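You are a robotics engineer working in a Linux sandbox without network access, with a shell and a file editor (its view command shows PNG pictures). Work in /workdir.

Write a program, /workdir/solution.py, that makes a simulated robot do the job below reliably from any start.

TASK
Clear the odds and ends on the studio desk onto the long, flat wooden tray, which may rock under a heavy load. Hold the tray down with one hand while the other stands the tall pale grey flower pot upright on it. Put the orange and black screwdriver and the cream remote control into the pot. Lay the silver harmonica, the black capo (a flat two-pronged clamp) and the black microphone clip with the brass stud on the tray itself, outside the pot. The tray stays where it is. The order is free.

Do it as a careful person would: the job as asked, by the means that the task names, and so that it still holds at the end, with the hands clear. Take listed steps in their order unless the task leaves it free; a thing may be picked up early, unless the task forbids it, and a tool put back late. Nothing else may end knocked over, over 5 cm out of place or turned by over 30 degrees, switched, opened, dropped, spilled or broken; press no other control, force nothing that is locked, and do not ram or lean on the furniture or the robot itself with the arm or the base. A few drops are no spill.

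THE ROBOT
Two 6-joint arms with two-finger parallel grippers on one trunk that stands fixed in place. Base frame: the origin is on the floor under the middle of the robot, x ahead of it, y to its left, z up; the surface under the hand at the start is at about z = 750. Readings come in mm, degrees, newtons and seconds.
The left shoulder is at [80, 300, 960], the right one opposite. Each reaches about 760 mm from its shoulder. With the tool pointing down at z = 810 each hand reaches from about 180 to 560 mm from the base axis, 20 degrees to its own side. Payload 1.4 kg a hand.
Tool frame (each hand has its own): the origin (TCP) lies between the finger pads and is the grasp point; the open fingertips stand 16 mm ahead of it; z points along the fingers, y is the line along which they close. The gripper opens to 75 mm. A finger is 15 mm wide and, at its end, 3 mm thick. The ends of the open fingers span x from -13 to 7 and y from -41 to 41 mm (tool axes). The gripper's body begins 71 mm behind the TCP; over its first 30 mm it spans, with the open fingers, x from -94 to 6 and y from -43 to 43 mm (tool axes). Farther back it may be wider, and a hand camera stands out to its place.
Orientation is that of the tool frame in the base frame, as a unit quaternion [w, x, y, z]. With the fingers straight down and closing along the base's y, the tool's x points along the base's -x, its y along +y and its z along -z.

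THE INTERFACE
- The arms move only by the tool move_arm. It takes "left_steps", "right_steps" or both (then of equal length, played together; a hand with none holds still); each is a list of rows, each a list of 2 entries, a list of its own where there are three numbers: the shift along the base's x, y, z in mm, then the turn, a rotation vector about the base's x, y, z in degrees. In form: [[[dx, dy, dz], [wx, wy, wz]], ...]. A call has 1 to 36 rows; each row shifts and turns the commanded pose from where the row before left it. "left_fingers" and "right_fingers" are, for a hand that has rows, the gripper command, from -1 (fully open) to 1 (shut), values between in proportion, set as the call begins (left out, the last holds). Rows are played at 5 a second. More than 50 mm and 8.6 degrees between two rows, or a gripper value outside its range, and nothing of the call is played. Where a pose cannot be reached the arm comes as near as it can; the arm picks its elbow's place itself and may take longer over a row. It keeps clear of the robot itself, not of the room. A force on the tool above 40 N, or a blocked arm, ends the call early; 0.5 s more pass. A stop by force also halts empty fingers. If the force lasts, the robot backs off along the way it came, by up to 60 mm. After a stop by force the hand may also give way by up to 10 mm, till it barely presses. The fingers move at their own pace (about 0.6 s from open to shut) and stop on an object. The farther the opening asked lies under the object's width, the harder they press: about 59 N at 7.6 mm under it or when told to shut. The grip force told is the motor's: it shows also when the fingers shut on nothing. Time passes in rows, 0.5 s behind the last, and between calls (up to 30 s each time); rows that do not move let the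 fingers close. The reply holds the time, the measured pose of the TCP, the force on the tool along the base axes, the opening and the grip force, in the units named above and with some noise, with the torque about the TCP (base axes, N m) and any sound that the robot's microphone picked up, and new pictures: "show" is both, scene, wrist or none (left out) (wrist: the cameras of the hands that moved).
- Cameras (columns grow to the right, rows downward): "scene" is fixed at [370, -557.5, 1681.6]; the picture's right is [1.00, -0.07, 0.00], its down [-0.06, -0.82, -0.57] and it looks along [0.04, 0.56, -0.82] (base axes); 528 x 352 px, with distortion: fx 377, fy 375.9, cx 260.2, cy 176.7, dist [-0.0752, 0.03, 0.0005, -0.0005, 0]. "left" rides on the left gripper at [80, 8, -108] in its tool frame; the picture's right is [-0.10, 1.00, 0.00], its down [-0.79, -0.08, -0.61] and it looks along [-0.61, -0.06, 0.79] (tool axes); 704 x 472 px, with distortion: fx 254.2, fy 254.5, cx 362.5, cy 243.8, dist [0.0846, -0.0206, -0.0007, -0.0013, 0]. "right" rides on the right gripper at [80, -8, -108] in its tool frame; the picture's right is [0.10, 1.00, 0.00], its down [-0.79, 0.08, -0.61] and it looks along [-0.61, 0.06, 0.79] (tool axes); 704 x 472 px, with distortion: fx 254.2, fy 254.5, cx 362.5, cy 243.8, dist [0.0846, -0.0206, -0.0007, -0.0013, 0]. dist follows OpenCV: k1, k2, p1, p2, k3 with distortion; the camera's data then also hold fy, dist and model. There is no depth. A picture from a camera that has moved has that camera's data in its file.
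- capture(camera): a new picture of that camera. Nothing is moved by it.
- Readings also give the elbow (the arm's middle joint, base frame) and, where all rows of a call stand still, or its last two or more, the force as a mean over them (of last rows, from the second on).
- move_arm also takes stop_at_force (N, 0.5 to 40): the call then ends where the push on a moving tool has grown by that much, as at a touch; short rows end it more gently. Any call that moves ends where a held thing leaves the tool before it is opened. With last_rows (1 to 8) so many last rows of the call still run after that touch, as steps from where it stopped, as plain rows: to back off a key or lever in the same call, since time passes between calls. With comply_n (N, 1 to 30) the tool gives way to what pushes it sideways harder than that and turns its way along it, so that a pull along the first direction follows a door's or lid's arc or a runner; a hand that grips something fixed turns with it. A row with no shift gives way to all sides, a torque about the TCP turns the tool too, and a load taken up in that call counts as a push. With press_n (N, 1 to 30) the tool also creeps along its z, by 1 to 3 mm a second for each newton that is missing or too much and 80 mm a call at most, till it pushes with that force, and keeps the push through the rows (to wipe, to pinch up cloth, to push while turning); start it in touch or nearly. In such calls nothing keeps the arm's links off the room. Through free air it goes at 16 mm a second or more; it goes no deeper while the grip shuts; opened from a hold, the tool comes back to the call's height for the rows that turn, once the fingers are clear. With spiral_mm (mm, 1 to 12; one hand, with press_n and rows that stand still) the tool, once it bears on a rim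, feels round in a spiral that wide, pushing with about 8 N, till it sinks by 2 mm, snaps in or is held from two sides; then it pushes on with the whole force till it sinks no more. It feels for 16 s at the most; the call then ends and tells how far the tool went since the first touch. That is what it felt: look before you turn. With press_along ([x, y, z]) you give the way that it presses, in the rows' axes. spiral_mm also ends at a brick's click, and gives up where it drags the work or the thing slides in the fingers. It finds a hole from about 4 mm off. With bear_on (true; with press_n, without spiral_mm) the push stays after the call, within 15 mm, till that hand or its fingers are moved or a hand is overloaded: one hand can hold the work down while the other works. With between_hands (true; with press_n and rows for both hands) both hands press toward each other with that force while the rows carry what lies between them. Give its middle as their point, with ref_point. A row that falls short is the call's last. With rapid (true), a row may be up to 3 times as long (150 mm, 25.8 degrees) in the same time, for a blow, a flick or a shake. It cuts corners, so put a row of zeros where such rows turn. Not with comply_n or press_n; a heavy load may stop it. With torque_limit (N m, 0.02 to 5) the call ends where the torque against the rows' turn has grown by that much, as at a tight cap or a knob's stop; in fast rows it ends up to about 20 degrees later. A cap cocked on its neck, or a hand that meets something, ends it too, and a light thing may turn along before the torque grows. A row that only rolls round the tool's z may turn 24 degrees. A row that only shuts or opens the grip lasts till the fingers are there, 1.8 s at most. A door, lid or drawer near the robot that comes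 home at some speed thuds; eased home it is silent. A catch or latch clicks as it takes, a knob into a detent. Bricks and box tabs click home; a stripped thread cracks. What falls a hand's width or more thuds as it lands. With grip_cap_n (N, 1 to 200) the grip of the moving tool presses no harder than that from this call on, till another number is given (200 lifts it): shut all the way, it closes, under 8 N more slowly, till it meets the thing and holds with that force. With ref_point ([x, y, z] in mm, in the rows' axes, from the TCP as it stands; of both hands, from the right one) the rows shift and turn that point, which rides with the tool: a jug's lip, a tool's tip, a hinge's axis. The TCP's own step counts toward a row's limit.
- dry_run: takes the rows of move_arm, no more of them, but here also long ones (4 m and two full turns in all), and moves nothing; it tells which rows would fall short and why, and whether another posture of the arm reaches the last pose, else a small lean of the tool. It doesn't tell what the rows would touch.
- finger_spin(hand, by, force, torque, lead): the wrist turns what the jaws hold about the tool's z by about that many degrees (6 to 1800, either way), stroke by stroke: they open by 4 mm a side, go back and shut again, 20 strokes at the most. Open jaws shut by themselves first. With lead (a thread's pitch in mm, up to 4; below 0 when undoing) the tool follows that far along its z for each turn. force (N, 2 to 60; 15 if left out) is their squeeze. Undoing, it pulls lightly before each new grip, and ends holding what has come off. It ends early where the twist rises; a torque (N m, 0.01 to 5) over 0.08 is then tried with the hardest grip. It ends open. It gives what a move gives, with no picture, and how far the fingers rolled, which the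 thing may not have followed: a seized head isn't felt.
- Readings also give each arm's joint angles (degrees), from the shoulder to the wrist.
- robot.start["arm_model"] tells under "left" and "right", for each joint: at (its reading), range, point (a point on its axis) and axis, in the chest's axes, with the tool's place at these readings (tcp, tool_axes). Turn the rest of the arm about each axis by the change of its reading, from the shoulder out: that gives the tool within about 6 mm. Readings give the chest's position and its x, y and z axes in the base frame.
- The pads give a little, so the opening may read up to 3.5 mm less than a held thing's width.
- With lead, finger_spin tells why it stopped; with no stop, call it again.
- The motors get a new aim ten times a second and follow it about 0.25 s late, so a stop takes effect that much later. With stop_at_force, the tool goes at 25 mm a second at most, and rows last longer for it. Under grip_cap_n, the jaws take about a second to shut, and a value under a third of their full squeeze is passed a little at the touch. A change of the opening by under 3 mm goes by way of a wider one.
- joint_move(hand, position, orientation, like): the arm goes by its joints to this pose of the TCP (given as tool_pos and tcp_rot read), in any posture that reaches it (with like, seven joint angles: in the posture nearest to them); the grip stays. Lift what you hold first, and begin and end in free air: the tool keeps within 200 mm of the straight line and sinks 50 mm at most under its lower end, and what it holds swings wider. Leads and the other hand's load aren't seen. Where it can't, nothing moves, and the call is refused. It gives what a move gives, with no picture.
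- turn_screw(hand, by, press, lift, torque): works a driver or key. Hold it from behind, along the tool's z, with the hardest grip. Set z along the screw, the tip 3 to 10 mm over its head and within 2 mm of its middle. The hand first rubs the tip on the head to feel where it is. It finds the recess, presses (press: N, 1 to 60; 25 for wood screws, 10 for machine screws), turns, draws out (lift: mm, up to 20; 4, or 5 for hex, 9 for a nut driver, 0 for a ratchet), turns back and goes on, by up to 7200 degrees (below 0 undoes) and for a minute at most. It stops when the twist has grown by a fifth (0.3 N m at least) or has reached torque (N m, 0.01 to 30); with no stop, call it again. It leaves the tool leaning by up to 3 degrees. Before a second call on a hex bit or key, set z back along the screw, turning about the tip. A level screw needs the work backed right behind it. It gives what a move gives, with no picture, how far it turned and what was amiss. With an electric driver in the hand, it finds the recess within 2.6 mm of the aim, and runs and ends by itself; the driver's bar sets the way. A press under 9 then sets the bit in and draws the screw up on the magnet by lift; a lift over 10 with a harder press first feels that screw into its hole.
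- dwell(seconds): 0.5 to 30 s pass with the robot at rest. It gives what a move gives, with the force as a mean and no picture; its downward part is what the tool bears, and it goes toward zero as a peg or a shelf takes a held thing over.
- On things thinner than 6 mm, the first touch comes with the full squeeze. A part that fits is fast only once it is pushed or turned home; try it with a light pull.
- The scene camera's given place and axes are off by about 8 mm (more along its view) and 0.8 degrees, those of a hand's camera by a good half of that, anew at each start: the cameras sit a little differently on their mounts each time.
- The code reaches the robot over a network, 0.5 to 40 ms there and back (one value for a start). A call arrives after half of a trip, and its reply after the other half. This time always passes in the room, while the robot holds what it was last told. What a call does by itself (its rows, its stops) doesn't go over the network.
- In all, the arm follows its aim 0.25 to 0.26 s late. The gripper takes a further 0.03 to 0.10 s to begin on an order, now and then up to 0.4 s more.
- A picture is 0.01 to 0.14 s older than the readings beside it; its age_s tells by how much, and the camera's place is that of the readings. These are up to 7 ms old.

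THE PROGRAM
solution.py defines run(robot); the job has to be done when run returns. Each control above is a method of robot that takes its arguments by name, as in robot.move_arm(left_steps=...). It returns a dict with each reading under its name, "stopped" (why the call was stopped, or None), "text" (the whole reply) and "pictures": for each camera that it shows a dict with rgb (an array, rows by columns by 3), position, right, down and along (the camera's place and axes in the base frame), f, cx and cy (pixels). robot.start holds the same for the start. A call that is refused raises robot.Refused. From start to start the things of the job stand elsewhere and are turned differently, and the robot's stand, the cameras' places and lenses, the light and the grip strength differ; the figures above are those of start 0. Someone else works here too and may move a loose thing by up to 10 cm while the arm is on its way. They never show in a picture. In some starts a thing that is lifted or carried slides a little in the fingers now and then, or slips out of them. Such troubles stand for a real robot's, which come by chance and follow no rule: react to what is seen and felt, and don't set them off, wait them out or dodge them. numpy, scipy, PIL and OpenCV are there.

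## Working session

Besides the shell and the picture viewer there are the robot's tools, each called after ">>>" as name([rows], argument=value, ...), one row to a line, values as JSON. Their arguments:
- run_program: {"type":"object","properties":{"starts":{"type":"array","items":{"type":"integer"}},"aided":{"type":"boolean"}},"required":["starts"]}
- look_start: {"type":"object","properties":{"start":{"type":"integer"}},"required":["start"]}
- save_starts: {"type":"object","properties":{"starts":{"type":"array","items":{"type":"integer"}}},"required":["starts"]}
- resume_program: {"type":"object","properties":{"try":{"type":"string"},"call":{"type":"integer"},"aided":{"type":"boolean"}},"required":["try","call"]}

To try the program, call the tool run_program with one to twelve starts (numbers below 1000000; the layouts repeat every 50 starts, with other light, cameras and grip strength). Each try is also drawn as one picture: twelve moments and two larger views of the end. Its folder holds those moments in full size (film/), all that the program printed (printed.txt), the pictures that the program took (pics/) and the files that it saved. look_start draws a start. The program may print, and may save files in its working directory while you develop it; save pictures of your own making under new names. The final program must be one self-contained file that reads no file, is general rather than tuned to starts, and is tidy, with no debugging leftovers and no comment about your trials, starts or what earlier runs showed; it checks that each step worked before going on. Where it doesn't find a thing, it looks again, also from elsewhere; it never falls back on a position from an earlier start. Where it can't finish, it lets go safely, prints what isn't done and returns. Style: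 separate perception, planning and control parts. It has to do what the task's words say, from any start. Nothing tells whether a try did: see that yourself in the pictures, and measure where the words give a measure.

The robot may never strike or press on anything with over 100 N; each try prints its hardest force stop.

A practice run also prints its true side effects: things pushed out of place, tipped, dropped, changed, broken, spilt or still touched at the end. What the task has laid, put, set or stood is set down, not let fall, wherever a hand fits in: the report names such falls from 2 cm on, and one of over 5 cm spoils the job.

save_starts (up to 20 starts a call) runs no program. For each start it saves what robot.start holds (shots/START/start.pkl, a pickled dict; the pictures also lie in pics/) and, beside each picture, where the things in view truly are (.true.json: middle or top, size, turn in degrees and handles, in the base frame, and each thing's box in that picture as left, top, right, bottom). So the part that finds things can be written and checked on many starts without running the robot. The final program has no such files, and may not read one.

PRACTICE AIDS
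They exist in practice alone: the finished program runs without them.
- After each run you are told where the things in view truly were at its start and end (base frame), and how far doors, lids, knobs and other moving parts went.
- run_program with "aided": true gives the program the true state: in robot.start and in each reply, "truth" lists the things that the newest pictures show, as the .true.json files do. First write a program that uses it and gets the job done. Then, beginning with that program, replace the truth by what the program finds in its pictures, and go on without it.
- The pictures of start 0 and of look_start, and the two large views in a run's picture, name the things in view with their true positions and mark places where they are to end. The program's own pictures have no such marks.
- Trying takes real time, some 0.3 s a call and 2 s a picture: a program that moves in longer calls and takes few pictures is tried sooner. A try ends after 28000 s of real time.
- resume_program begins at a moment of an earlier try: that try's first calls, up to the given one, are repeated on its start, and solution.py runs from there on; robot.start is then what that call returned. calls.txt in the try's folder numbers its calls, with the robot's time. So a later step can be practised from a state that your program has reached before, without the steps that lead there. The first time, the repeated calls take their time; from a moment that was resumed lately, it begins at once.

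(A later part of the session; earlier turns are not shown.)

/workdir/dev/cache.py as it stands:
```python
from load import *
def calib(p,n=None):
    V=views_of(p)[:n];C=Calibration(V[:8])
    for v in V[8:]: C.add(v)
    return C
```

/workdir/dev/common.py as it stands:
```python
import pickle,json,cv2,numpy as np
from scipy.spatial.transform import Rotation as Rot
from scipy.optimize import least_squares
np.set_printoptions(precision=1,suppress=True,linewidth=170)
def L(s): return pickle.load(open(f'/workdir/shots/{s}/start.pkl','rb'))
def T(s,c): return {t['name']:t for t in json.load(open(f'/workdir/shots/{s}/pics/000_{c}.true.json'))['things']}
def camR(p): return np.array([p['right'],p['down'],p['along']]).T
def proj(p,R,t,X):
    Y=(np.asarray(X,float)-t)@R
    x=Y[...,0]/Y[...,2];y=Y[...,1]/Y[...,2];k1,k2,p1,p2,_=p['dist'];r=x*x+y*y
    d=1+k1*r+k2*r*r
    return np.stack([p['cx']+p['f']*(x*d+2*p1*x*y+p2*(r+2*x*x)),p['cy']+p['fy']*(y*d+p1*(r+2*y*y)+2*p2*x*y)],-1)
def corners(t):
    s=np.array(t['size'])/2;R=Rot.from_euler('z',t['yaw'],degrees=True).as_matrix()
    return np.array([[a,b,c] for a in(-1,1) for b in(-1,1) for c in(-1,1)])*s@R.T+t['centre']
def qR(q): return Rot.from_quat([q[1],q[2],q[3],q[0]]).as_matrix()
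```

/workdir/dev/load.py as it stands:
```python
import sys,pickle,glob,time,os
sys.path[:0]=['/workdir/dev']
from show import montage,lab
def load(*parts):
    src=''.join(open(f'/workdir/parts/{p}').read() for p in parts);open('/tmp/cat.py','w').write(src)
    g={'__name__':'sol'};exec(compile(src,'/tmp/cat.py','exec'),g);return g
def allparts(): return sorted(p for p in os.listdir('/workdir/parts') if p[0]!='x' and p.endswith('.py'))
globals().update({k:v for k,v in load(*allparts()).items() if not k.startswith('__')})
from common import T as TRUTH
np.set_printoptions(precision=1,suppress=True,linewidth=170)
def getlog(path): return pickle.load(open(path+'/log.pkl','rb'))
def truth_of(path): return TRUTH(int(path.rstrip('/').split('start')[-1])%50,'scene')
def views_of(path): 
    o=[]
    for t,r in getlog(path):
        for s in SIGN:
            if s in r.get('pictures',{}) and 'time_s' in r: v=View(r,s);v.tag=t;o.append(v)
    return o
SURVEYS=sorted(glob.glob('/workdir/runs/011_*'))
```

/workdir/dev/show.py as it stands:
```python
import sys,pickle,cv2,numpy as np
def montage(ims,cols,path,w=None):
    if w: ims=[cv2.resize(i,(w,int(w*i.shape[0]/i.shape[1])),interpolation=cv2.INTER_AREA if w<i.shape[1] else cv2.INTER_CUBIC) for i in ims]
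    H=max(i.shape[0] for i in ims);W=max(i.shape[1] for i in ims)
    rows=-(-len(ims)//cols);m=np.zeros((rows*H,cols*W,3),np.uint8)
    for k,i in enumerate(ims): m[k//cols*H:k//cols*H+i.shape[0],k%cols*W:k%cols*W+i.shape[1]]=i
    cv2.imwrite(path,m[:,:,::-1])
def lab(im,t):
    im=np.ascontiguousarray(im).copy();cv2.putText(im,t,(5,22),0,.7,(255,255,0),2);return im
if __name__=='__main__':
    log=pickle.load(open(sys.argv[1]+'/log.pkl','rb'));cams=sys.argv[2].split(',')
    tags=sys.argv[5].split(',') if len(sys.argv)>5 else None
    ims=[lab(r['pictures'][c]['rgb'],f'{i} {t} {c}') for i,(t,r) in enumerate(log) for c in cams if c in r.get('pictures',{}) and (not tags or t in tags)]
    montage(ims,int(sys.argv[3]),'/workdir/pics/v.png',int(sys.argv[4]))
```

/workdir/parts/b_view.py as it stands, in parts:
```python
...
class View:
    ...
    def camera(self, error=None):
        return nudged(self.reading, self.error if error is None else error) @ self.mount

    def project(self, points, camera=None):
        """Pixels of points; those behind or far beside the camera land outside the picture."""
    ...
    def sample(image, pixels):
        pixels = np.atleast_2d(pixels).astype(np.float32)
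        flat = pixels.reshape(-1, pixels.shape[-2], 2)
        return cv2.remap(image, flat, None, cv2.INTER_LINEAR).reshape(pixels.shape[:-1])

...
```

```bash
cd /workdir; cat parts/x_exp1.py parts/x_exp2.py; cat dev/fitg.py | head -80; python3 - <<'E'
import json
d=json.load(open('shots/5/pics/000_scene.true.json'))
for t in d['things']: print(t)
E
```

```text
def run(robot):
    LOG.append(('start',robot.start))
    try: job(robot)
    finally: save()
def tell(r,*names):
    t=things(r)
    for n in names:
        if n in t: print('   ',n,t[n]['centre'],t[n]['yaw'],t[n]['tilt'],t[n]['foot_top_z'])
def job(robot):
    L=Arm(robot,'left',[-4,4,6,2.5,2.8,1.5]);R=Arm(robot,'right',[-4,0,7,1.7,-1,.6])
    th=things(robot.start);pot=np.array(th['flower pot']['centre']);tray=np.array(th['keyboard tray']['centre'])
    az=np.degrees(np.arctan2(pot[1]+300,pot[0]-60))-7
    G=pose(np.r_[pot[:2],915]+turn(2,az)@[0,-69,0],tool_axes(az,42))
    R.go(shifted(R.T,[0,0,110]),shifted(G,[0,0,70]),fingers=-.3,tag='over',show='both')
    R.line(G,step=15,tag='down',show='both');R.line(G,tag='settle')
    tell(R.grip(1,tag='shut',show='both'),'flower pot')
    H=pose([tray[0]+10,tray[1]+170,777],tool_axes(0,0))
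    L.go(shifted(H,[0,0,40]),fingers=1,tag='hold0');L.line(shifted(H,[0,0,3]),step=10,tag='hold1')
    L.line(shifted(H,[0,0,-4]),step=10,tag='hold2')
    r=robot.move_arm(left_steps=[[[0,0,0],[0,0,0]]]*5,press_n=8,press_along=[0,0,-1],bear_on=True,show='both');L.read(r);LOG.append(('press',r));print(r['text']);tell(r,'keyboard tray')
    tell(R.line(shifted(G,[0,0,45]),step=12,tag='lift',show='both'),'flower pot')
    spot=np.array([tray[0]+11,tray[1]-110]);az=np.degrees(np.arctan2(spot[1]+300,spot[0]-60))-9
    P=pose(np.r_[spot,926]+turn(2,az)@[0,-69,0],tool_axes(az,42))
    tell(R.line(shifted(P,[0,0,30]),step=20,tag='carry',show='both'),'flower pot')
    for dz in(10,5,0,-5,-10): tell(R.line(shifted(P,[0,0,dz]),step=8,tag='set%d'%dz,show='scene'),'flower pot','keyboard tray')
    tell(R.grip(-.2,tag='open',show='both'),'flower pot','keyboard tray')
    r=R.line(shifted(P,[0,0,70]),step=20,tag='up');print(r['text'])
    tell(L.line(shifted(H,[0,0,80]),tag='unhold',show='both'),'flower pot','keyboard tray')
    # screwdriver
    sd=th['cross screwdriver'];h=np.array(sd['handles'][0]);c=np.array(sd['centre']);u=(h-c)/np.linalg.norm(h-c)
    at=h+u*20;at[2]=768
    S=pose(at,tool_axes(90,-12,-9));print(L.joints(S))
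    L.go(shifted(S,[0,0,70]),fingers=-.5,tag='s0',show='both');L.line(S,step=12,tag='s1');L.line(S,tag='s2')
    tell(L.grip(1,tag='s3',show='both'),'cross screwdriver')
    tell(L.line(shifted(S,[-60,0,120]),tag='s4',show='both'),'cross screwdriver')
    # remote
    rm=th['remote control'];c=np.array(rm['centre']);yaw=rm['yaw']-90;u=-turn(2,yaw)[:,0]
    at=c-u*42;at[2]=764
    M=pose(at,tool_axes(yaw,-30));print(R.joints(M))
    R.go(shifted(M,[0,0,200]),shifted(M,[0,0,70]),fingers=-.5,tag='m0',show='both');R.line(M,step=12,tag='m1');R.line(M,tag='m2')
    tell(R.grip(1,tag='m3',show='both'),'remote control')
    tell(R.line(shifted(M,[0,0,120]),tag='m4',show='both'),'remote control')
def run(robot):
    LOG.append(('start',robot.start))
    try: job(robot)
    finally: save()
def tell(r,*names):
    t=things(r)
    for n in names:
        if n in t: print('   ',n,t[n]['centre'],t[n]['yaw'],t[n]['tilt'],t[n]['foot_top_z'])
def job(robot):
    L=Arm(robot,'left',[-4,4,0,2.5,2.8,1.5]);R=Arm(robot,'right',[-4,0,2,1.7,-1,.6])
    pot=np.array([465,-130,767.])
    at=np.array([374,-355,766]);M=pose(at,tool_axes(96,-10))
    tip=tool_axes(90,-12,-9).T@[0,-178,-3]
    Rr=tool_axes(-46,75);P=pose(pot-Rr@tip,Rr);print(P[:3,3])
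    L.go(pose([450,170,1000],tool_axes(30,25)),pose([450,80,1120],tool_axes(-30,50)),pose([450,20,1190],tool_axes(-36,75)),shifted(P,[0,0,235]),tag='s5',show='both')
    tell(L.line(shifted(P,[0,0,200]),tag='s6',show='both'),'cross screwdriver')
    tell(L.line(shifted(P,[0,0,65]),tag='s7',show='both'),'cross screwdriver')
    tell(L.grip(-.6,tag='s8',show='both'),'cross screwdriver')
    L.go(shifted(P,[0,0,130]),pose([400,250,1050],tool_axes(0,20)),tag='s9')
    tip=tool_axes(96,-10).T@(turn(2,6)@[0,-95,-9])
    Rr=tool_axes(24,70);P=pose(pot+turn(2,24)@[0,0,0]-Rr@tip,Rr);print(P[:3,3])
    R.go(pose([330,-290,900],tool_axes(30,10)),pose([370,-250,1080],tool_axes(10,50)),shifted(P,[0,0,200]),tag='m5',show='both')
    tell(R.line(shifted(P,[0,0,100]),tag='m6',show='both'),'remote control')
    tell(R.line(shifted(P,[0,0,75]),tag='m7',show='both'),'remote control')
    tell(R.grip(0,tag='m8',show='both'),'remote control')
    R.line(shifted(P,[0,0,130]),tag='m9')
    tell(R.go(pose([500,-130,1060],tool_axes(20,30)),tag='m10',show='both',fingers=-1),'remote control','cross screwdriver','flower pot')
from load import *
import scipy.linalg as sl
KEYS=['near','far','end','lip','hx','hy','th']
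Cs=[]
for p in SURVEYS+['/workdir/runs/004_start5','/workdir/runs/005_start9']:
    V=views_of(p)[:22];tr=truth_of(p)['keyboard tray'];C=Calibration(V[:8])
    for v in V[8:]: C.add(v)
    C.refine(C.views,(4,3))
    cap=truth_of(p)['capo']['centre'];C.true=np.r_[tr['centre'][:2],(tr['yaw']+180)%180-90,cap[0]-124-102];Cs.append(C)
    for v in V:
        f,st,w=v.dbg;m=f(st);J=[(f(st+.01*d)-m)*100 for d in np.eye(10)]
        for k in KEYS:
            G[k]+=.01;J.append((f(st)-m)*100);G[k]-=.01
        J=np.array(J).T;v.H=J.T@(w[:,None]*J);v.g=J.T@(w*(J@np.r_[st[:6],st[6:]-C.true,np.zeros(len(KEYS))]-m))
def solve(basis=error_basis,spread=np.array([1,1,1,.3,.3,.3]),home=1.,verbose=False):
    ng=len(KEYS)+4;Ag=np.eye(ng);bg=np.zeros(ng);ll=0;keep=[]
    for C in Cs:
        k=basis('left',C.views[0].q).shape[1];n=len(C.views);N=ng+4+2*k+6*n;A=np.eye(N);A[:ng,:ng]=0;b=np.zeros(N);Ms=[]
        for i,v in enumerate(C.views):
            M=np.zeros((10+len(KEYS),N));M[10:,:len(KEYS)]=np.diag([8,3,3,3,2,2,10]);M[9,len(KEYS)]=5;M[6:10,ng:ng+4]=np.diag([.4,.4,.3,.4])
            o=ng+4+k*(v.side=='right');B=basis(v.side,v.q).copy();B0=basis(v.side,C.views[v.side=='right'].q)
            if home is not None: B[:3]-=B0[:3]*(1-home/10)
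            M[:6,o:o+k]=B;M[:6,ng+4+2*k+6*i:][:,:6]=np.diag(spread);M[:3,len(KEYS)+1:ng]=v.reading[:3,:3]*3
            A+=M.T@v.H@M;b+=M.T@v.g;Ms.append(M)
        K=np.linalg.solve(A[ng:,ng:],np.c_[A[ng:,:ng],b[ng:]]);Ag+=A[:ng,:ng]-A[:ng,ng:]@K[:,:-1];bg+=b[:ng]-A[:ng,ng:]@K[:,-1]
        ll+=.5*b[ng:]@K[:,-1]-.5*np.linalg.slogdet(A[ng:,ng:])[1];keep.append((K,Ms))
    g=np.linalg.solve(Ag,bg);ll+=.5*g@bg-.5*np.linalg.slogdet(Ag)[1]
    if verbose:
        sc=np.array([8,3,3,3,2,2,10,5,3,3,3]);print(dict(zip(KEYS,(np.array([G[k] for k in KEYS])+(g*sc)[:7]).round(1).tolist())),(g*sc)[7:],np.sqrt(np.diag(np.linalg.inv(Ag)))*sc)
        if verbose>1:
          for C,(K,Ms) in zip(Cs,keep):
            x=np.r_[g,K[:,-1]-K[:,:-1]@g];print([(M@x)[:6] for M in Ms[:2]])
    return ll
if __name__=='__main__':
    ref=solve(home=None,verbose=2)
    for h in(5,2,1,.3): print(h,solve(home=h,verbose=1)-ref)
    import copy
    D=[dict(q=[(v.side,v.q,v.reading,v.H,v.g) for v in C.views]) for C in Cs];pickle.dump(D,open('/tmp/fitg.pkl','wb'))
{'name': 'capo', 'centre': [574.0, -48.0, 756.0], 'size': [73.0, 52.0, 12.0], 'yaw': -90.0, 'tilt': 0, 'foot_top_z': [750.0, 762.0], 'box': [244, 284, 278, 306]}
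{'name': 'keyboard tray', 'centre': [450.0, -10.0, 757.0], 'size': [440.0, 150.0, 14.0], 'yaw': -90.0, 'tilt': 0, 'foot_top_z': [750.0, 764.0], 'box': [184, 223, 371, 278]}
{'name': 'flower pot', 'centre': [620.0, -170.0, 843.0], 'size': [148.0, 144.0, 185.0], 'yaw': -90.0, 'tilt': 0, 'foot_top_z': [750.0, 935.0], 'box': [156, 232, 237, 341]}
{'name': 'cross screwdriver', 'centre': [580.0, 100.0, 765.0], 'size': [204.0, 34.0, 31.0], 'yaw': -90.0, 'tilt': 0, 'foot_top_z': [750.0, 781.0], 'handles': [[580.0, 156.0, 765.0]], 'box': [282, 281, 375, 299]}
{'name': 'remote control', 'centre': [378.0, -395.0, 755.0], 'size': [34.0, 110.0, 11.0], 'yaw': 6.0, 'tilt': 0, 'foot_top_z': [750.0, 761.0], 'box': [97, 226, 141, 243]}
{'name': 'harmonica', 'centre': [385.0, 269.0, 760.0], 'size': [102.0, 28.0, 21.0], 'yaw': -90.0, 'tilt': 0, 'foot_top_z': [750.0, 771.0], 'box': [360, 219, 401, 232]}
{'name': 'microphone clip', 'centre': [500.0, 252.0, 765.0], 'size': [52.0, 55.0, 30.0], 'yaw': -90.0, 'tilt': 0, 'foot_top_z': [750.0, 780.0], 'box': [374, 246, 401, 273]}
{'name': 'fifth c mini keyboard key', 'centre': [431.0, 320.0, 767.0], 'handles': [[412.0, 321.0, 769.0]], 'moves': 'turns', 'axis': [-0.03, -1.0, 0.0], 'pivot': [488.0, 318.0, 761.0], 'now': -0.0, 'shut_open': [0.0, 3.0], 'box': [400, 227, 414, 248]}
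{'name': 'fourth b mini keyboard key', 'centre': [429.0, 338.0, 767.0], 'handles': [[413.0, 339.0, 769.0]], 'moves': 'turns', 'axis': [-0.03, -1.0, 0.0], 'pivot': [488.0, 336.0, 761.0], 'now': -0.0, 'shut_open': [0.0, 3.0], 'box': [407, 227, 419, 248]}
{'name': 'stop key', 'centre': [471.0, -323.0, 779.0], 'handles': [[471.0, -323.0, 781.0]], 'moves': 'slides', 'axis': [0.0, 0.0, -1.0], 'now': -0.0, 'shut_open': [0.0, 3.0], 'box': [135, 252, 146, 261]}
{'name': 'fourth a sharp mini keyboard key', 'centre': [448.0, 347.0, 773.0], 'handles': [[432.0, 347.0, 778.0]], 'moves': 'turns', 'axis': [-0.03, -1.0, 0.0], 'pivot': [489.0, 345.0, 761.0], 'now': -0.0, 'shut_open': [0.0, 3.0], 'box': [415, 232, 424, 247]}
{'name': 'fourth a mini keyboard key', 'centre': [426.0, 357.0, 767.0], 'handles': [[414.0, 357.0, 769.0]], 'moves': 'turns', 'axis': [-0.03, -1.0, 0.0], 'pivot': [489.0, 354.0, 761.0], 'now': -0.0, 'shut_open': [0.0, 3.0], 'box': [414, 227, 427, 248]}
{'name': 'play key', 'centre': [471.0, -351.0, 779.0], 'handles': [[471.0, -351.0, 781.0]], 'moves': 'slides', 'axis': [0.0, 0.0, -1.0], 'now': -0.0, 'shut_open': [0.0, 3.0], 'box': [123, 252, 134, 261]}
{'name': 'fourth g sharp mini keyboard key', 'centre': [449.0, 365.0, 773.0], 'handles': [[433.0, 365.0, 778.0]], 'moves': 'turns', 'axis': [-0.03, -1.0, 0.0], 'pivot': [489.0, 363.0, 761.0], 'now': -0.0, 'shut_open': [0.0, 3.0], 'box': [422, 232, 431, 247]}
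{'name': 'fourth g mini keyboard key', 'centre': [426.0, 375.0, 767.0], 'handles': [[414.0, 375.0, 769.0]], 'moves': 'turns', 'axis': [-0.03, -1.0, 0.0], 'pivot': [490.0, 372.0, 761.0], 'now': -0.0, 'shut_open': [0.0, 3.0], 'box': [421, 227, 433, 247]}
{'name': 'fourth f sharp mini keyboard key', 'centre': [450.0, 383.0, 773.0], 'handles': [[433.0, 383.0, 778.0]], 'moves': 'turns', 'axis': [-0.03, -1.0, 0.0], 'pivot': [490.0, 381.0, 761.0], 'now': -0.0, 'shut_open': [0.0, 3.0], 'box': [429, 232, 438, 247]}
```

```bash
cd /workdir; python3 dev/show.py runs/011_start44 left,right 3 660; ls runs/010_start5 runs/010_start5/film; cat runs/010_start5/printed.txt | head -60
```

```text
runs/010_start5:
calls.txt
film
film.png
log.pkl
pics
printed.txt
solution.py

runs/010_start5/film:
00_35s.png
01_42s.png
02_46s.png
03_54s.png
04_55s.png
05_56s.png
06_68s.png
07_69s.png
08_70s.png
09_72s.png
10_76s.png
11_76s.png
[ 469.1 -134.9  944.9]
s5 l 53.9 e [  0.7  -2.2 -10.2   1.2   1.2  -0.1] dq [ 1 10 -6 12  0  0] F [-6.4  9.  -6.5] w 33.1 
s6 l 54.8 e [  2.9  -1.3 -15.2   1.9   1.6   0.3] dq [  0  16 -10  19   2   0] F [ 5.5 -4.6  1.1] w 33.1 
    cross screwdriver [479.0, -137.0, 1033.0] 164.0 86 [929.0, 1136.0]
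s7 l 56.4 e [-4.4 -0.2  7.8 -0.6 -0.6 -0.3] dq [  3 -12   8  -4   0   0] F [1.  0.1 0.9] w 33.1 
    cross screwdriver [477.0, -137.0, 922.0] -140.0 90 [819.0, 1025.0]
s8 grip 60.0 0.0 [1.2 0.  1.7]  []
    cross screwdriver [463.0, -123.0, 850.0] -50.0 118 [751.0, 948.0]
s9 l 61.9 e [-2.3  1.5  2.4  0.1 -0.3 -0.1] dq [-1 -7  3  1  0 -3] F [ 0.   0.3 -1.9] w 60.0 
[ 472.  -126.9  862.1]
m5 r 67.8 e [-2.6 -1.2 -6.4 -0.6  1.2 -0.3] dq [1 1 3 9 4 1] F [ 0.1 -0.8  1.9] w 33.3 
m6 r 69.2 e [ 7.1 -0.5 11.7 -0.3 -2.1 -0.8] dq [  1  -1 -12  -5  12  -7] F [1.6 0.2 2.4] w 33.3 
    remote control [487.0, -129.0, 928.0] -67.0 80 [872.0, 983.0]
m7 r 70.3 e [-1.8  1.5 -2.3  0.4 -0.   0.8] dq [ -1   2   6 -10  -9   0] F [ 1.4 -0.2  1.9] w 33.3 
    remote control [477.0, -127.0, 888.0] -66.0 78 [833.0, 944.0]
m8 grip 37.2 0.0 [ 0.9 -0.7  1.7]  []
m9 r 73.2 e [-6.4  2.9 -5.5  0.   1.1  0.7] dq [ 5 -3  8  5 -3  4] F [ 0.9 -1.1 -1.9] w 37.2 
m10 r 75.5 e [-2.3  2.6 -1.3  0.5  0.6  0. ] dq [ 2  0  2  2 -5  5] F [-10.9  -4.2  -6.9] w 75.2 
    cross screwdriver [448.0, -132.0, 850.0] -50.0 117 [752.0, 948.0]
    flower pot [462.0, -131.0, 851.0] -82.0 0 [758.0, 943.0]
```

View /workdir/pics/v.png

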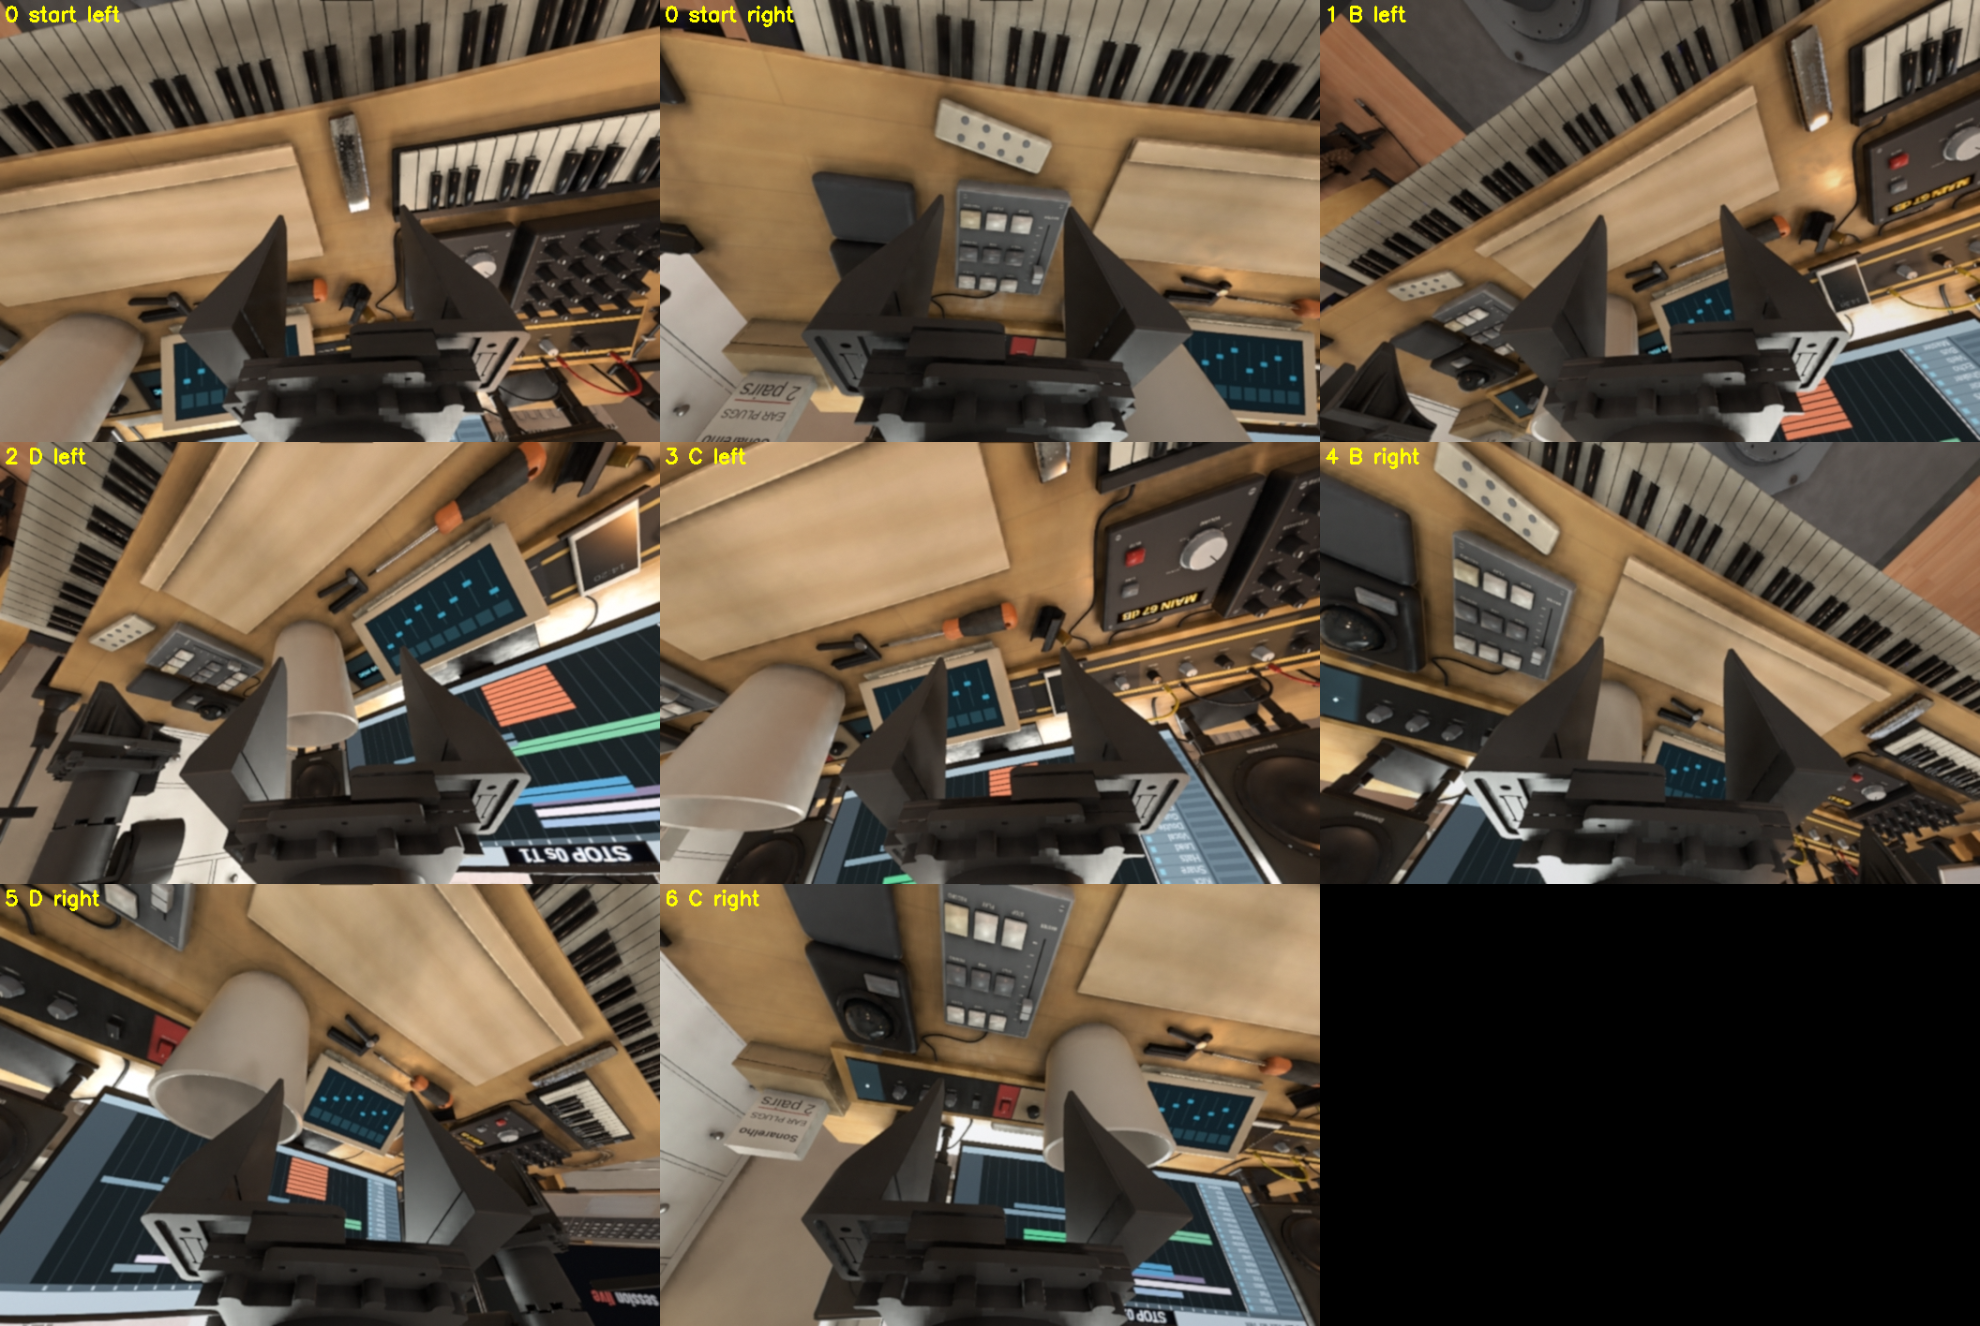

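```bash
cd /workdir; cat > /tmp/l.py <<'E'
import sys;sys.path[:0]=['dev']
from common import *
for s in range(50):
    t={}
    for c in('left','right','scene'): t.update(T(s,c))
    o=np.array(t['stop key']['centre'][:2])-[471,-323] if 'stop key' in t else np.zeros(2)
    f=lambda n:'%4d %4d %4d'%(*(t[n]['centre'][:2]),t[n]['yaw'])+('' if t[n]['tilt']==0 else ' t%d'%t[n]['tilt']) if n in t else '-'
    print('%2d'%s,'|'.join(f(n) for n in['keyboard tray','flower pot','capo','cross screwdriver','remote control','harmonica','microphone clip']),o.astype(int))
E
python3 /tmp/l.py
```

```text
 0  400  -10  -90| 570 -170  -90| 524  -48  -90| 530  100  -90| 351 -301   -3| 335  269  -90| 528  252  -96 [-50   0]
 1  450  -60  -90| 620 -220  -90| 574  -98  -90| 580   50  -90| 374 -350  170| 389  202  162| 500  202  -90 [0 0]
 2  400   40  -90| 570 -120  -90| 524    2  -90| 530  150  -90| 328 -377 -171| 354  311 -174| 459  309  179 [-50  50]
 3  450  -10  -90| 620 -170  -90| 574  -48  -90| 587  115   87| 387 -307    3| 385  269  -90| 500  252  -90 [0 0]
 4  500   40  -90| 670 -120  -90| 624    2  -90| 630  150  -90| 450 -255    4| 448  293  178| 550  302  -90 [50 50]
 5  450  -10  -90| 620 -170  -90| 574  -48  -90| 580  100  -90| 378 -395    6| 385  269  -90| 500  252  -90 [0 0]
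 6  450  -60  -90| 620 -220  -90| 574  -98  -90| 577   56  -87| 386 -351  164| 385  219  -90| 500  202  -90 [0 0]
 7  450  -60  -90| 619 -233  -88| 574  -98  -90| 580   50  -90| 372 -380  169| 385  219  -90| 591  209 -132 [0 0]
 8  450  -60  -90| 620 -220  -90| 574  -98  -90| 580   50  -90| 379 -391  153| 385  219  -90| 606  211  143 [0 0]
 9  400  -10  -90| 570 -170  -90| 524  -48  -90| 528  144   89| 335 -315    0| 335  269  -90| 450  252  -90 [-50   0]
10  450  -10  -90| 620 -170  -90| 574  -48  -90| 580  100  -90| 385 -315    0| 367  341  -93| 500  252  -90 [0 0]
11  500  -10  -90| 670 -170  -90| 624  -48  -90| 624  106  -88| 448 -345 -174| 435  269  -90| 550  252  -90 [50  0]
12  500  -10  -90| 670 -170  -90| 624  -48  -90| 630  100  -90| 434 -413   25| 435  269  -90| 568  263  179 [50  0]
13  450  -60  -90| 620 -220  -90| 574  -98  -90| 574   98  -88| 373 -428    1| 402  204  161| 500  202  -90 [0 0]
14  450  -60  -90| 620 -220  -90| 574  -98  -90| 580   50  -90| 380 -366   27| 385  219  -90| 500  202  -90 [0 0]
15  450  -10  -90| 620 -170  -90| 574  -48  -90| 580  100  -90| 384 -356 -177| 385  269  -90| 511  256   99 [0 0]
16  450  -60  -90| 620 -220  -90| 574  -98  -90| 580   50  -90| 382 -399  -27| 385  219  -90| 518  214  -90 [0 0]
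17  400  -10  -90| 570 -170  -90| 524  -48  -90| 530  100  -90| 335 -377  -22| 335  269  -90| 393  257   82 [-50   0]
18  400  -10  -90| 570 -170  -90| 524  -48  -90| 530  100  -90| 335 -315    0| 377  262   16| 532  250 -174 [-50   0]
19  400  -10  -90| 570 -170  -90| 524  -48  -90| 530  100  -90| 326 -368  179| 335  269  -90| 485  250   94 [-50   0]
20  450   40  -90| 631 -123  -91| 574    2  -90| 580  150  -90| 380 -314  153| 385  319  -90| 482  304  -83 [ 0 50]
21  500  -10  -90| 670 -170  -90| 624  -48  -90| 630  100  -90| 435 -315    0| 435  269  -90| 508  251    1 [50  0]
22  450   40  -90| 620 -120  -90| 574    2  -90| 581  198  -89| 402 -268  179| 385  319  -90| 450  306 -102 [ 0 50]
23  443   38  -88| 620 -120  -90| 574    2  -90| 580  150  -90| 370 -260 -179| 393  315   13| 500  302  -90 [ 0 50]
24  450  -10  -90| 620 -170  -90| 574  -48  -90| 580  100  -90| 385 -315    0| 385  269  -90| 597  252 -179 [0 0]
25  400  -60  -90| 570 -220  -90| 524  -98  -90| 530   50  -90| 334 -376  -15| 335  219  -90| 406  204   99 [-50 -50]
26  450  -10  -90| 614 -174  179| 574  -48  -90| 580  100  -90| 385 -315    0| 403  269 -171| 500  252  -90 [0 0]
27  450  -60  -90| 620 -220  -90| 574  -98  -90| 571   62  -84| 386 -405  165| 404  226   -1| 500  202  -90 [0 0]
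28  450  -10  -90| 620 -170  -90| 574  -48  -90| 580  100  -90| 385 -315    0| 362  348   90| 428  257  -89 [0 0]
29  500  -10  -90| 670 -170  -90| 624  -48  -90| 630  100  -90| 435 -315    0| 435  269  -90| 657  258  -55 [50  0]
30  450  -10  -90| 620 -170  -90| 574  -48  -90| 580  100  -90| 382 -299 -175| 385  269  -90| 500  252  -90 [0 0]
31  450   40  -90| 620 -120  -90| 574    2  -90| 580  150  -90| 378 -300  -11| 385  319  -90| 446  306  -95 [ 0 50]
32  450  -60  -90| 620 -220  -90| 574  -98  -90| 580   50  -90| 376 -356 -169| 401  206  -13| 563  212   62 [0 0]
33  450  -10  -90| 620 -170  -90| 574  -48  -90| 571  118   97| 384 -342 -173| 385  269  -90| 479  261  174 [0 0]
34  400  -10  -90| 570 -170  -90| 524  -48  -90| 533  127   93| 331 -305 -168| 354  251   10| 450  252  -90 [-50   0]
35  400  -10  -90| 570 -170  -90| 524  -48  -90| 527  132  -84| 339 -375  163| 335  269  -90| 450  252  -90 [-50   0]
36  500  -60  -90| 670 -220  -90| 624  -98  -90| 630   50  -90| 435 -365    0| 435  219  -90| 640  212  169 [0 0]
37  450  -10  -90| 620 -170  -90| 574  -48  -90| 575  130   93| 385 -315    0| 390  263 -173| 500  252  -90 [0 0]
38  450  -10  -90| 631 -171   -1| 574  -48  -90| 580  100  -90| 385 -356    3| 385  269  -90| 514  257   75 [0 0]
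39  474   16   95| 670 -120  -90| 624    2  -90| 628  215   94| 427 -310 -159| 435  319  -90| 520  284  -93 [50 50]
40  450  -10  -90| 620 -170  -90| 574  -48  -90| 580  100  -90| 376 -317   -9| 385  269  -90| 560  260 -172 [0 0]
41  400   40  -90| 570 -120  -90| 524    2  -90| 530  150  -90| 331 -297  179| 335  319  -90| 540  313  -96 [-50  50]
42  450  -60  -90| 620 -220  -90| 574  -98  -90| 572   63 -100| 382 -390    2| 385  219  -90| 562  218  -98 [0 0]
43  500   40  -90| 670 -120  -90| 624    2  -90| 630  150  -90| 428 -341  -14| 435  319  -90| 621  301   87 [50 50]
44  450   40  -90| 620 -120  -90| 574    2  -90| 580  150  -90| 391 -312  -13| 408  313    3| 622  293   65 t59 [ 0 50]
45  400   40  -90| 570 -120  -90| 524    2  -90| 530  150  -90| 339 -254    4| 353  318 -176| 523  307   14 [-50  50]
46  450  -60  -90| 620 -220  -90| 574  -98  -90| 580   50  -90| 373 -411 -172| 388  204   -2| 500  202  -90 [0 0]
47  400  -10  -90| 570 -170  -90| 524  -48  -90| 530  100  -90| 335 -315    0| 335  269  -90| 530  262  146 [-50   0]
48  500  -10  -90| 670 -170  -90| 624  -48  -90| 630  100  -90| 453 -404   -1| 435  269  -90| 676  223 -113 [50  0]
49  500  -10  -90| 670 -170  -90| 624  -48  -90| 619  132  -90| 439 -330  164| 435  269  -90| 536  257  -75 [50  0]
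```

View /workdir/runs/010_start5/film.png

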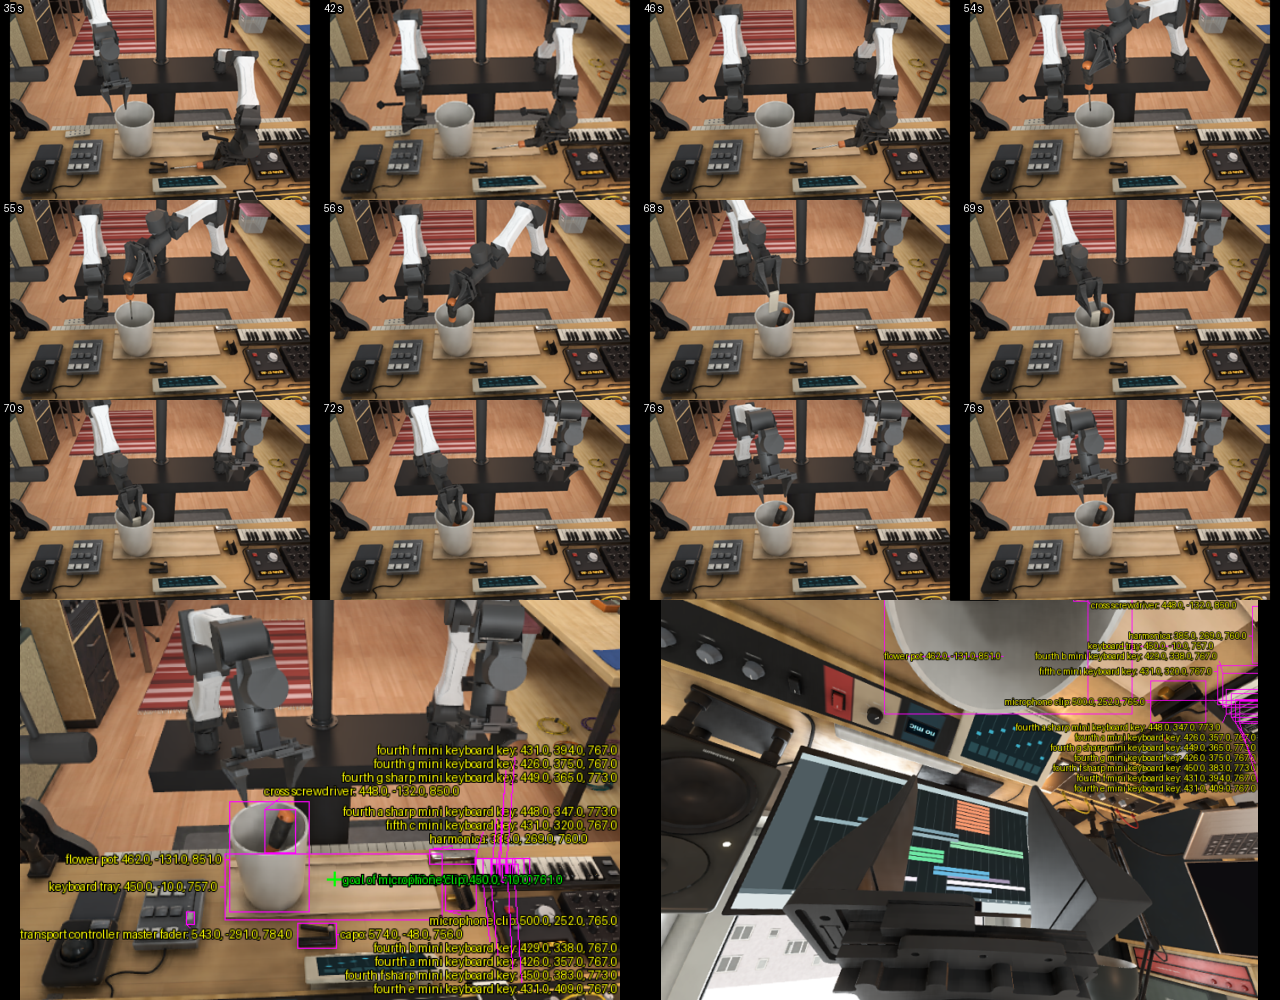

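```bash
cd /workdir; for r in 007 008; do echo == $r; cut -c1-170 runs/${r}_start5/printed.txt | grep -v "^left\|^right\|^chest\|^time" | head -75; done
```

```text
== 007
over r 3.0 e [ 1.2 -0.2  1.6  0.1 -0.1 -0.1] dq [ 0  4 -9  5  0  0] F [5.8 1.  2.7] w 49.2 
down r 4.8 e [ 0.8  1.4 -1.6 -0.2  0.  -0. ] dq [ 2  3 -2 -1  3  1] F [ 2.2 -0.7  1.8] w 49.2 
settle r 5.7 e [-1.5 -0.4 -3.1 -0.2  0.5  0.1] dq [ 0  1  2  1  0 -2] F [ 2.9  0.1 -0.8] w 49.2 
shut grip 9.1 49.8 [2.9 0.1 0.4]  []
    flower pot [618.0, -170.0, 844.0] -87.0 1 [749.0, 938.0]
hold0 l 9.6 e [ 0.3 -1.6  2.3 -0.1 -0.4  0. ] dq [ 2 -5  2 -2  0  2] F [-2.6  1.6  1.2] w 0.0 
hold1 l 11.1 e [ 1.2  0.6 -0.2 -0.1 -0.2  0.1] dq [-2  0  0 -2 -1  0] F [ 1.7 -0.9  3. ] w 0.0 
hold2 l 12.0 e [ 0.6 -0.6  6.2 -0.  -0.2 -0.1] dq [ 1 -7 -3  8  0  0] F [-4.3  1.8  4.8] w 0.0 
    keyboard tray [450.0, -10.0, 757.0] -90.0 0 [750.0, 764.0]
lift r 15.1 e [-18.5 -11.6 -33.2  -4.1   6.4  -0.2] dq [  0  18  16  34  28 -18] F [-2.9 -0.2 -6. ] w 9.0 
    flower pot [593.0, -194.0, 850.0] -87.0 9 [743.0, 957.0]
carry r 17.5 e [-4.5 -5.7 -9.8 -1.7  2.2  0.2] dq [ -3  10  -1  16   5 -10] F [ 5.4  0.8 -6. ] w 9.0 
    flower pot [454.0, -138.0, 872.0] -78.0 5 [772.0, 972.0]
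set10 r 18.7 e [-1.9 -2.1 -1.6 -0.5  0.3 -0.2] dq [ 0 -1  4  2  5 -1] F [ 1.  -0.3 -4.1] w 9.0 
    flower pot [459.0, -133.0, 861.0] -78.0 4 [763.0, 959.0]
    keyboard tray [450.0, -10.0, 757.0] -90.0 0 [750.0, 764.0]
set5 r 19.6 e [-2.6 -0.3 -0.5 -0.   0.3 -0. ] dq [ 0 -3  3  3  0  1] F [ 1.  -1.3 -5. ] w 9.0 
    flower pot [458.0, -130.0, 858.0] -78.0 3 [761.0, 955.0]
    keyboard tray [450.0, -10.0, 757.0] -90.0 0 [750.0, 764.0]
set0 r 20.6 e [-0.4 -1.2 -0.1  0.2  0.1 -0.1] dq [-2 -1  1  0 -2  0] F [-3.7 -0.3 -4.4] w 9.0 
    flower pot [460.0, -129.0, 853.0] -78.0 3 [756.0, 951.0]
    keyboard tray [450.0, -10.0, 757.0] -90.0 0 [750.0, 764.0]
set-5 r 21.5 e [ 0.5  2.1  4.4  0.6 -0.5  0.3] dq [ 0 -5 -1  0 -5  1] F [ 0.8 -0.3 -1.3] w 9.0 
    flower pot [462.0, -127.0, 853.0] -78.0 3 [756.0, 951.0]
    keyboard tray [450.0, -10.0, 757.0] -90.0 0 [750.0, 764.0]
set-10 r 22.6 e [ 0.9  0.6  8.2  0.9 -0.5  0.2] dq [-3 -9 -5  6 -8  1] F [ 1.  -1.8  3.7] w 9.0 
    flower pot [462.0, -128.0, 853.0] -78.0 3 [756.0, 950.0]
    keyboard tray [450.0, -10.0, 757.0] -90.0 0 [750.0, 764.0]
open grip 45.2 0.0 [ 1.   0.2 -0.1]  []
    flower pot [465.0, -130.0, 851.0] -78.0 0 [758.0, 943.0]
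    keyboard tray [450.0, -10.0, 757.0] -90.0 0 [750.0, 764.0]
up r 25.9 e [ 3.3  4.3  8.7  1.5 -1.5 -0. ] dq [ 1 -6 -5 -8 -7  8] F [-0.2 -1.3 -2.7] w 45.2 
unhold l 27.2 e [  1.2   1.4 -23.6  -0.    0.2   0.2] dq [ -3  18  24 -40  -1   0] F [-0.6  0.1 -1.2] w 0.0 
    flower pot [465.0, -131.0, 851.0] -78.0 0 [758.0, 943.0]
    keyboard tray [450.0, -10.0, 757.0] -90.0 0 [750.0, 764.0]
[ 5.  61.3 67.4 38.6 76.3 94. ]
s0 l 30.8 e [ 0.7  1.4  1.5  0.1 -0.3 -0.1] dq [-1 -2  0  0  1 -3] F [-7.8 -0.9 -0.1] w 56.3 
s1 l 32.8 e [ 0.4 -1.1 14.7 -1.2 -0.1  0.1] dq [ -2 -15  -2  15 -12   1] F [1.2 1.5 7. ] w 56.3 
s2 l 33.7 e [ 0.4 -1.  12.9 -1.1  0.  -0. ] dq [ -2 -12  -4  15 -12   0] F [-1.7  2.2 11.4] w 56.4 
s3 grip 32.9 50.3 [-9.1  2.4 10.8]  []
    cross screwdriver [580.0, 99.0, 766.0] -88.0 1 [749.0, 782.0]
s4 l 37.0 e [  2.4   3.8 -30.3   2.5  -0.8   0.9] dq [  4  17  37 -61  28   8] F [ 9.  -0.9 -1.8] w 32.9 
    cross screwdriver [532.0, 106.0, 835.0] -87.0 4 [812.0, 857.0]
[-36.7  58.5  80.8  61.4  70.1  44.5]
Traceback (most recent call last):
  File "solution.py", line 161, in run
    try: job(robot)
         ~~~^^^^^^^
  File "solution.py", line 198, in job
    R.go(shifted(M,[0,0,200]),shifted(M,[0,0,70]),fingers=-.5,tag='m0',show='both');R.line(M,step=12,tag='m1');R.line(M,tag='m2')
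    ~~~~^^^^^^^^^^^^^^^^^^^^^^^^^^^^^^^^^^^^^^^^^^^^^^^^^^^^^^^^^^^^^^^^^^^^^^^^^^^
  File "solution.py", line 152, in go
    def go(s,*Ts,**kw): return s.follow(s.joints(np.array(Ts)),**kw)
                               ~~~~~~~~^^^^^^^^^^^^^^^^^^^^^^^^^^^^^
  File "solution.py", line 136, in follow
    path=np.vstack([s.q,path]); assert joint_margin(path[1:]).min()>-3,(tag,path[np.argmin(joint_margin(path))])
                                       ^^^^^^^^^^^^^^^^^^^^^^^^^^^^^^^
AssertionError: ('m0', array([-36.7,  42.5,  62.1,  96.2,  70.1,  44.5]))
== 008
m0 r 40.5 e [ -6.3  80.3  86.6 -12.5  -8.5  36.9] dq [ 189 -187   45   49  119 -158] F [1.7 1.9 0.5] w 56.1 stopped in row 15 (right hand): the arm was blocked (hand on s
m1 r 42.1 e [  2.1  85.  139.9 -12.2  -8.5  33.1] dq [ 191 -250   32  119  105 -121] F [1.7 1.7 0.8] w 56.1 stopped in row 6 (right hand): the arm was blocked (hand on so
m3 grip 0.0 38.8 [ 2.7 -0.1  1.2]  []
    remote control [378.0, -395.0, 755.0] 6.0 0 [750.0, 761.0]
m4 r 45.5 e [ 3.6 96.2 86.5 -8.7 -5.7 27.5] dq [ 189 -164   26   67   73  -70] F [1.8 3.1 1. ] w 0.0 stopped in row 5 (right hand): the arm was blocked (hand on something
    remote control [378.0, -395.0, 755.0] 6.0 0 [750.0, 761.0]
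[ 532.2 -200.2  937.2]
Traceback (most recent call last):
  File "solution.py", line 161, in run
    try: job(robot)
         ~~~^^^^^^^
  File "solution.py", line 176, in job
    L.go(pose([480,140,1000],tool_axes(30,10)),pose([450,80,1100],tool_axes(-30,50)),shifted(P,[0,0,200]),tag='s5',show='both')
    ~~~~^^^^^^^^^^^^^^^^^^^^^^^^^^^^^^^^^^^^^^^^^^^^^^^^^^^^^^^^^^^^^^^^^^^^^^^^^^^^^^^^^^^^^^^^^^^^^^^^^^^^^^^^^^^^^^^^^^^^^^^
  File "solution.py", line 152, in go
    def go(s,*Ts,**kw): return s.follow(s.joints(np.array(Ts)),**kw)
                               ~~~~~~~~^^^^^^^^^^^^^^^^^^^^^^^^^^^^^
  File "solution.py", line 136, in follow
    path=np.vstack([s.q,path]); assert joint_margin(path[1:]).min()>-3,(tag,path[np.argmin(joint_margin(path))])
                                       ^^^^^^^^^^^^^^^^^^^^^^^^^^^^^^^
AssertionError: ('s5', array([46.5, 55.9, 13.8, 46.6, 89.3, -0.7]))
```

```bash
cd /workdir; cat > /tmp/l.py <<'E'
import sys;sys.path[:0]=['dev']
from common import *
import collections
D=collections.defaultdict(list)
for s in range(50):
    t={}
    for c in('left','right','scene'): t.update(T(s,c))
    o=np.array(t['capo']['centre'])-[574,-48,756]
    for n,v in t.items(): D[n].append((np.array(v['centre'])-o,v.get('size'),v.get('yaw')))
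for n,v in D.items():
    if 'keyboard key' in n: continue
    P=np.array([a[0] for a in v]);print(n,len(v),np.median(P,0),np.ptp(P,axis=0),v[0][1],v[0][2])
E
python3 /tmp/l.py
```

```text
capo 50 [574. -48. 756.] [0. 0. 0.] [73.0, 52.0, 12.0] -90.0
keyboard tray 50 [450. -10. 757.] [26. 24.  0.] [440.0, 150.0, 14.0] -90.0
flower pot 50 [ 620. -170.  843.] [17. 13.  0.] [148.0, 144.0, 185.0] -90.0
cross screwdriver 50 [580. 100. 765.] [18. 65.  0.] [204.0, 34.0, 31.0] -90.0
remote control 50 [ 384.5 -328.   755. ] [ 33. 128.   0.] [34.0, 110.0, 11.0] -3.0
harmonica 50 [385. 269. 760.] [ 65. 105.   0.] [102.0, 28.0, 21.0] -90.0
microphone clip 50 [500. 252. 765.] [198.  45.   8.] [52.0, 55.0, 30.0] -96.0
stop key 38 [ 471. -323.  779.] [0. 0. 0.] None None
play key 37 [ 471. -351.  779.] [0. 0. 0.] None None
solo key 16 [ 522. -323.  779.] [0. 0. 0.] None None
record key 25 [ 471. -379.  779.] [0. 0. 0.] None None
arm key 8 [ 522. -351.  779.] [0. 0. 0.] None None
rewind key 3 [ 522. -379.  779.] [0. 0. 0.] None None
transport controller 3 [ 515. -335.  763.] [0. 0. 0.] [122.0, 160.0, 26.0] -90.0
transport controller master fader 1 [ 543. -291.  784.] [0. 0. 0.] None None
```

```bash
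cd /workdir; cat > dev/crops.py <<'E'
from cache import *
name=sys.argv[1];out=[]
for p in ['/workdir/runs/%s'%r for r in sys.argv[2:]]:
    c=np.array(truth_of(p)[name]['centre'])
    for v in views_of(p):
        px=v.project(c[None])[0];d=np.linalg.norm(v.camera()[:3,3]-c)
        if 30<px[0]<674 and 20<px[1]<400 and d<260 and v.sample(v.usable,px[None])[0]>.5:
            r=int(254*60/d*1.2);im=cv2.getRectSubPix(v.lens['rgb'],(2*r,2*r),tuple(map(float,px)))
            im=(255*(cv2.resize(im,(330,330),interpolation=cv2.INTER_CUBIC)/255.)**.55).astype(np.uint8)
            out.append((d,lab(im,'%s %s %d'%(p[-7:],v.tag,d))))
out.sort(key=lambda a:a[0]);montage([o[1] for o in out[:15]],5,'/workdir/pics/v.png')
E
cd dev; python3 crops.py "microphone clip" 004_start5 005_start9 007_start5 008_start5 011_start4 011_start9 011_start23 011_start39; cp ../pics/v.png ../pics/v1.png;  python3 crops.py "capo" 004_start5 005_start9 007_start5 008_start5 011_start4 011_start9 011_start23 011_start39
```

```text
(no output)
```

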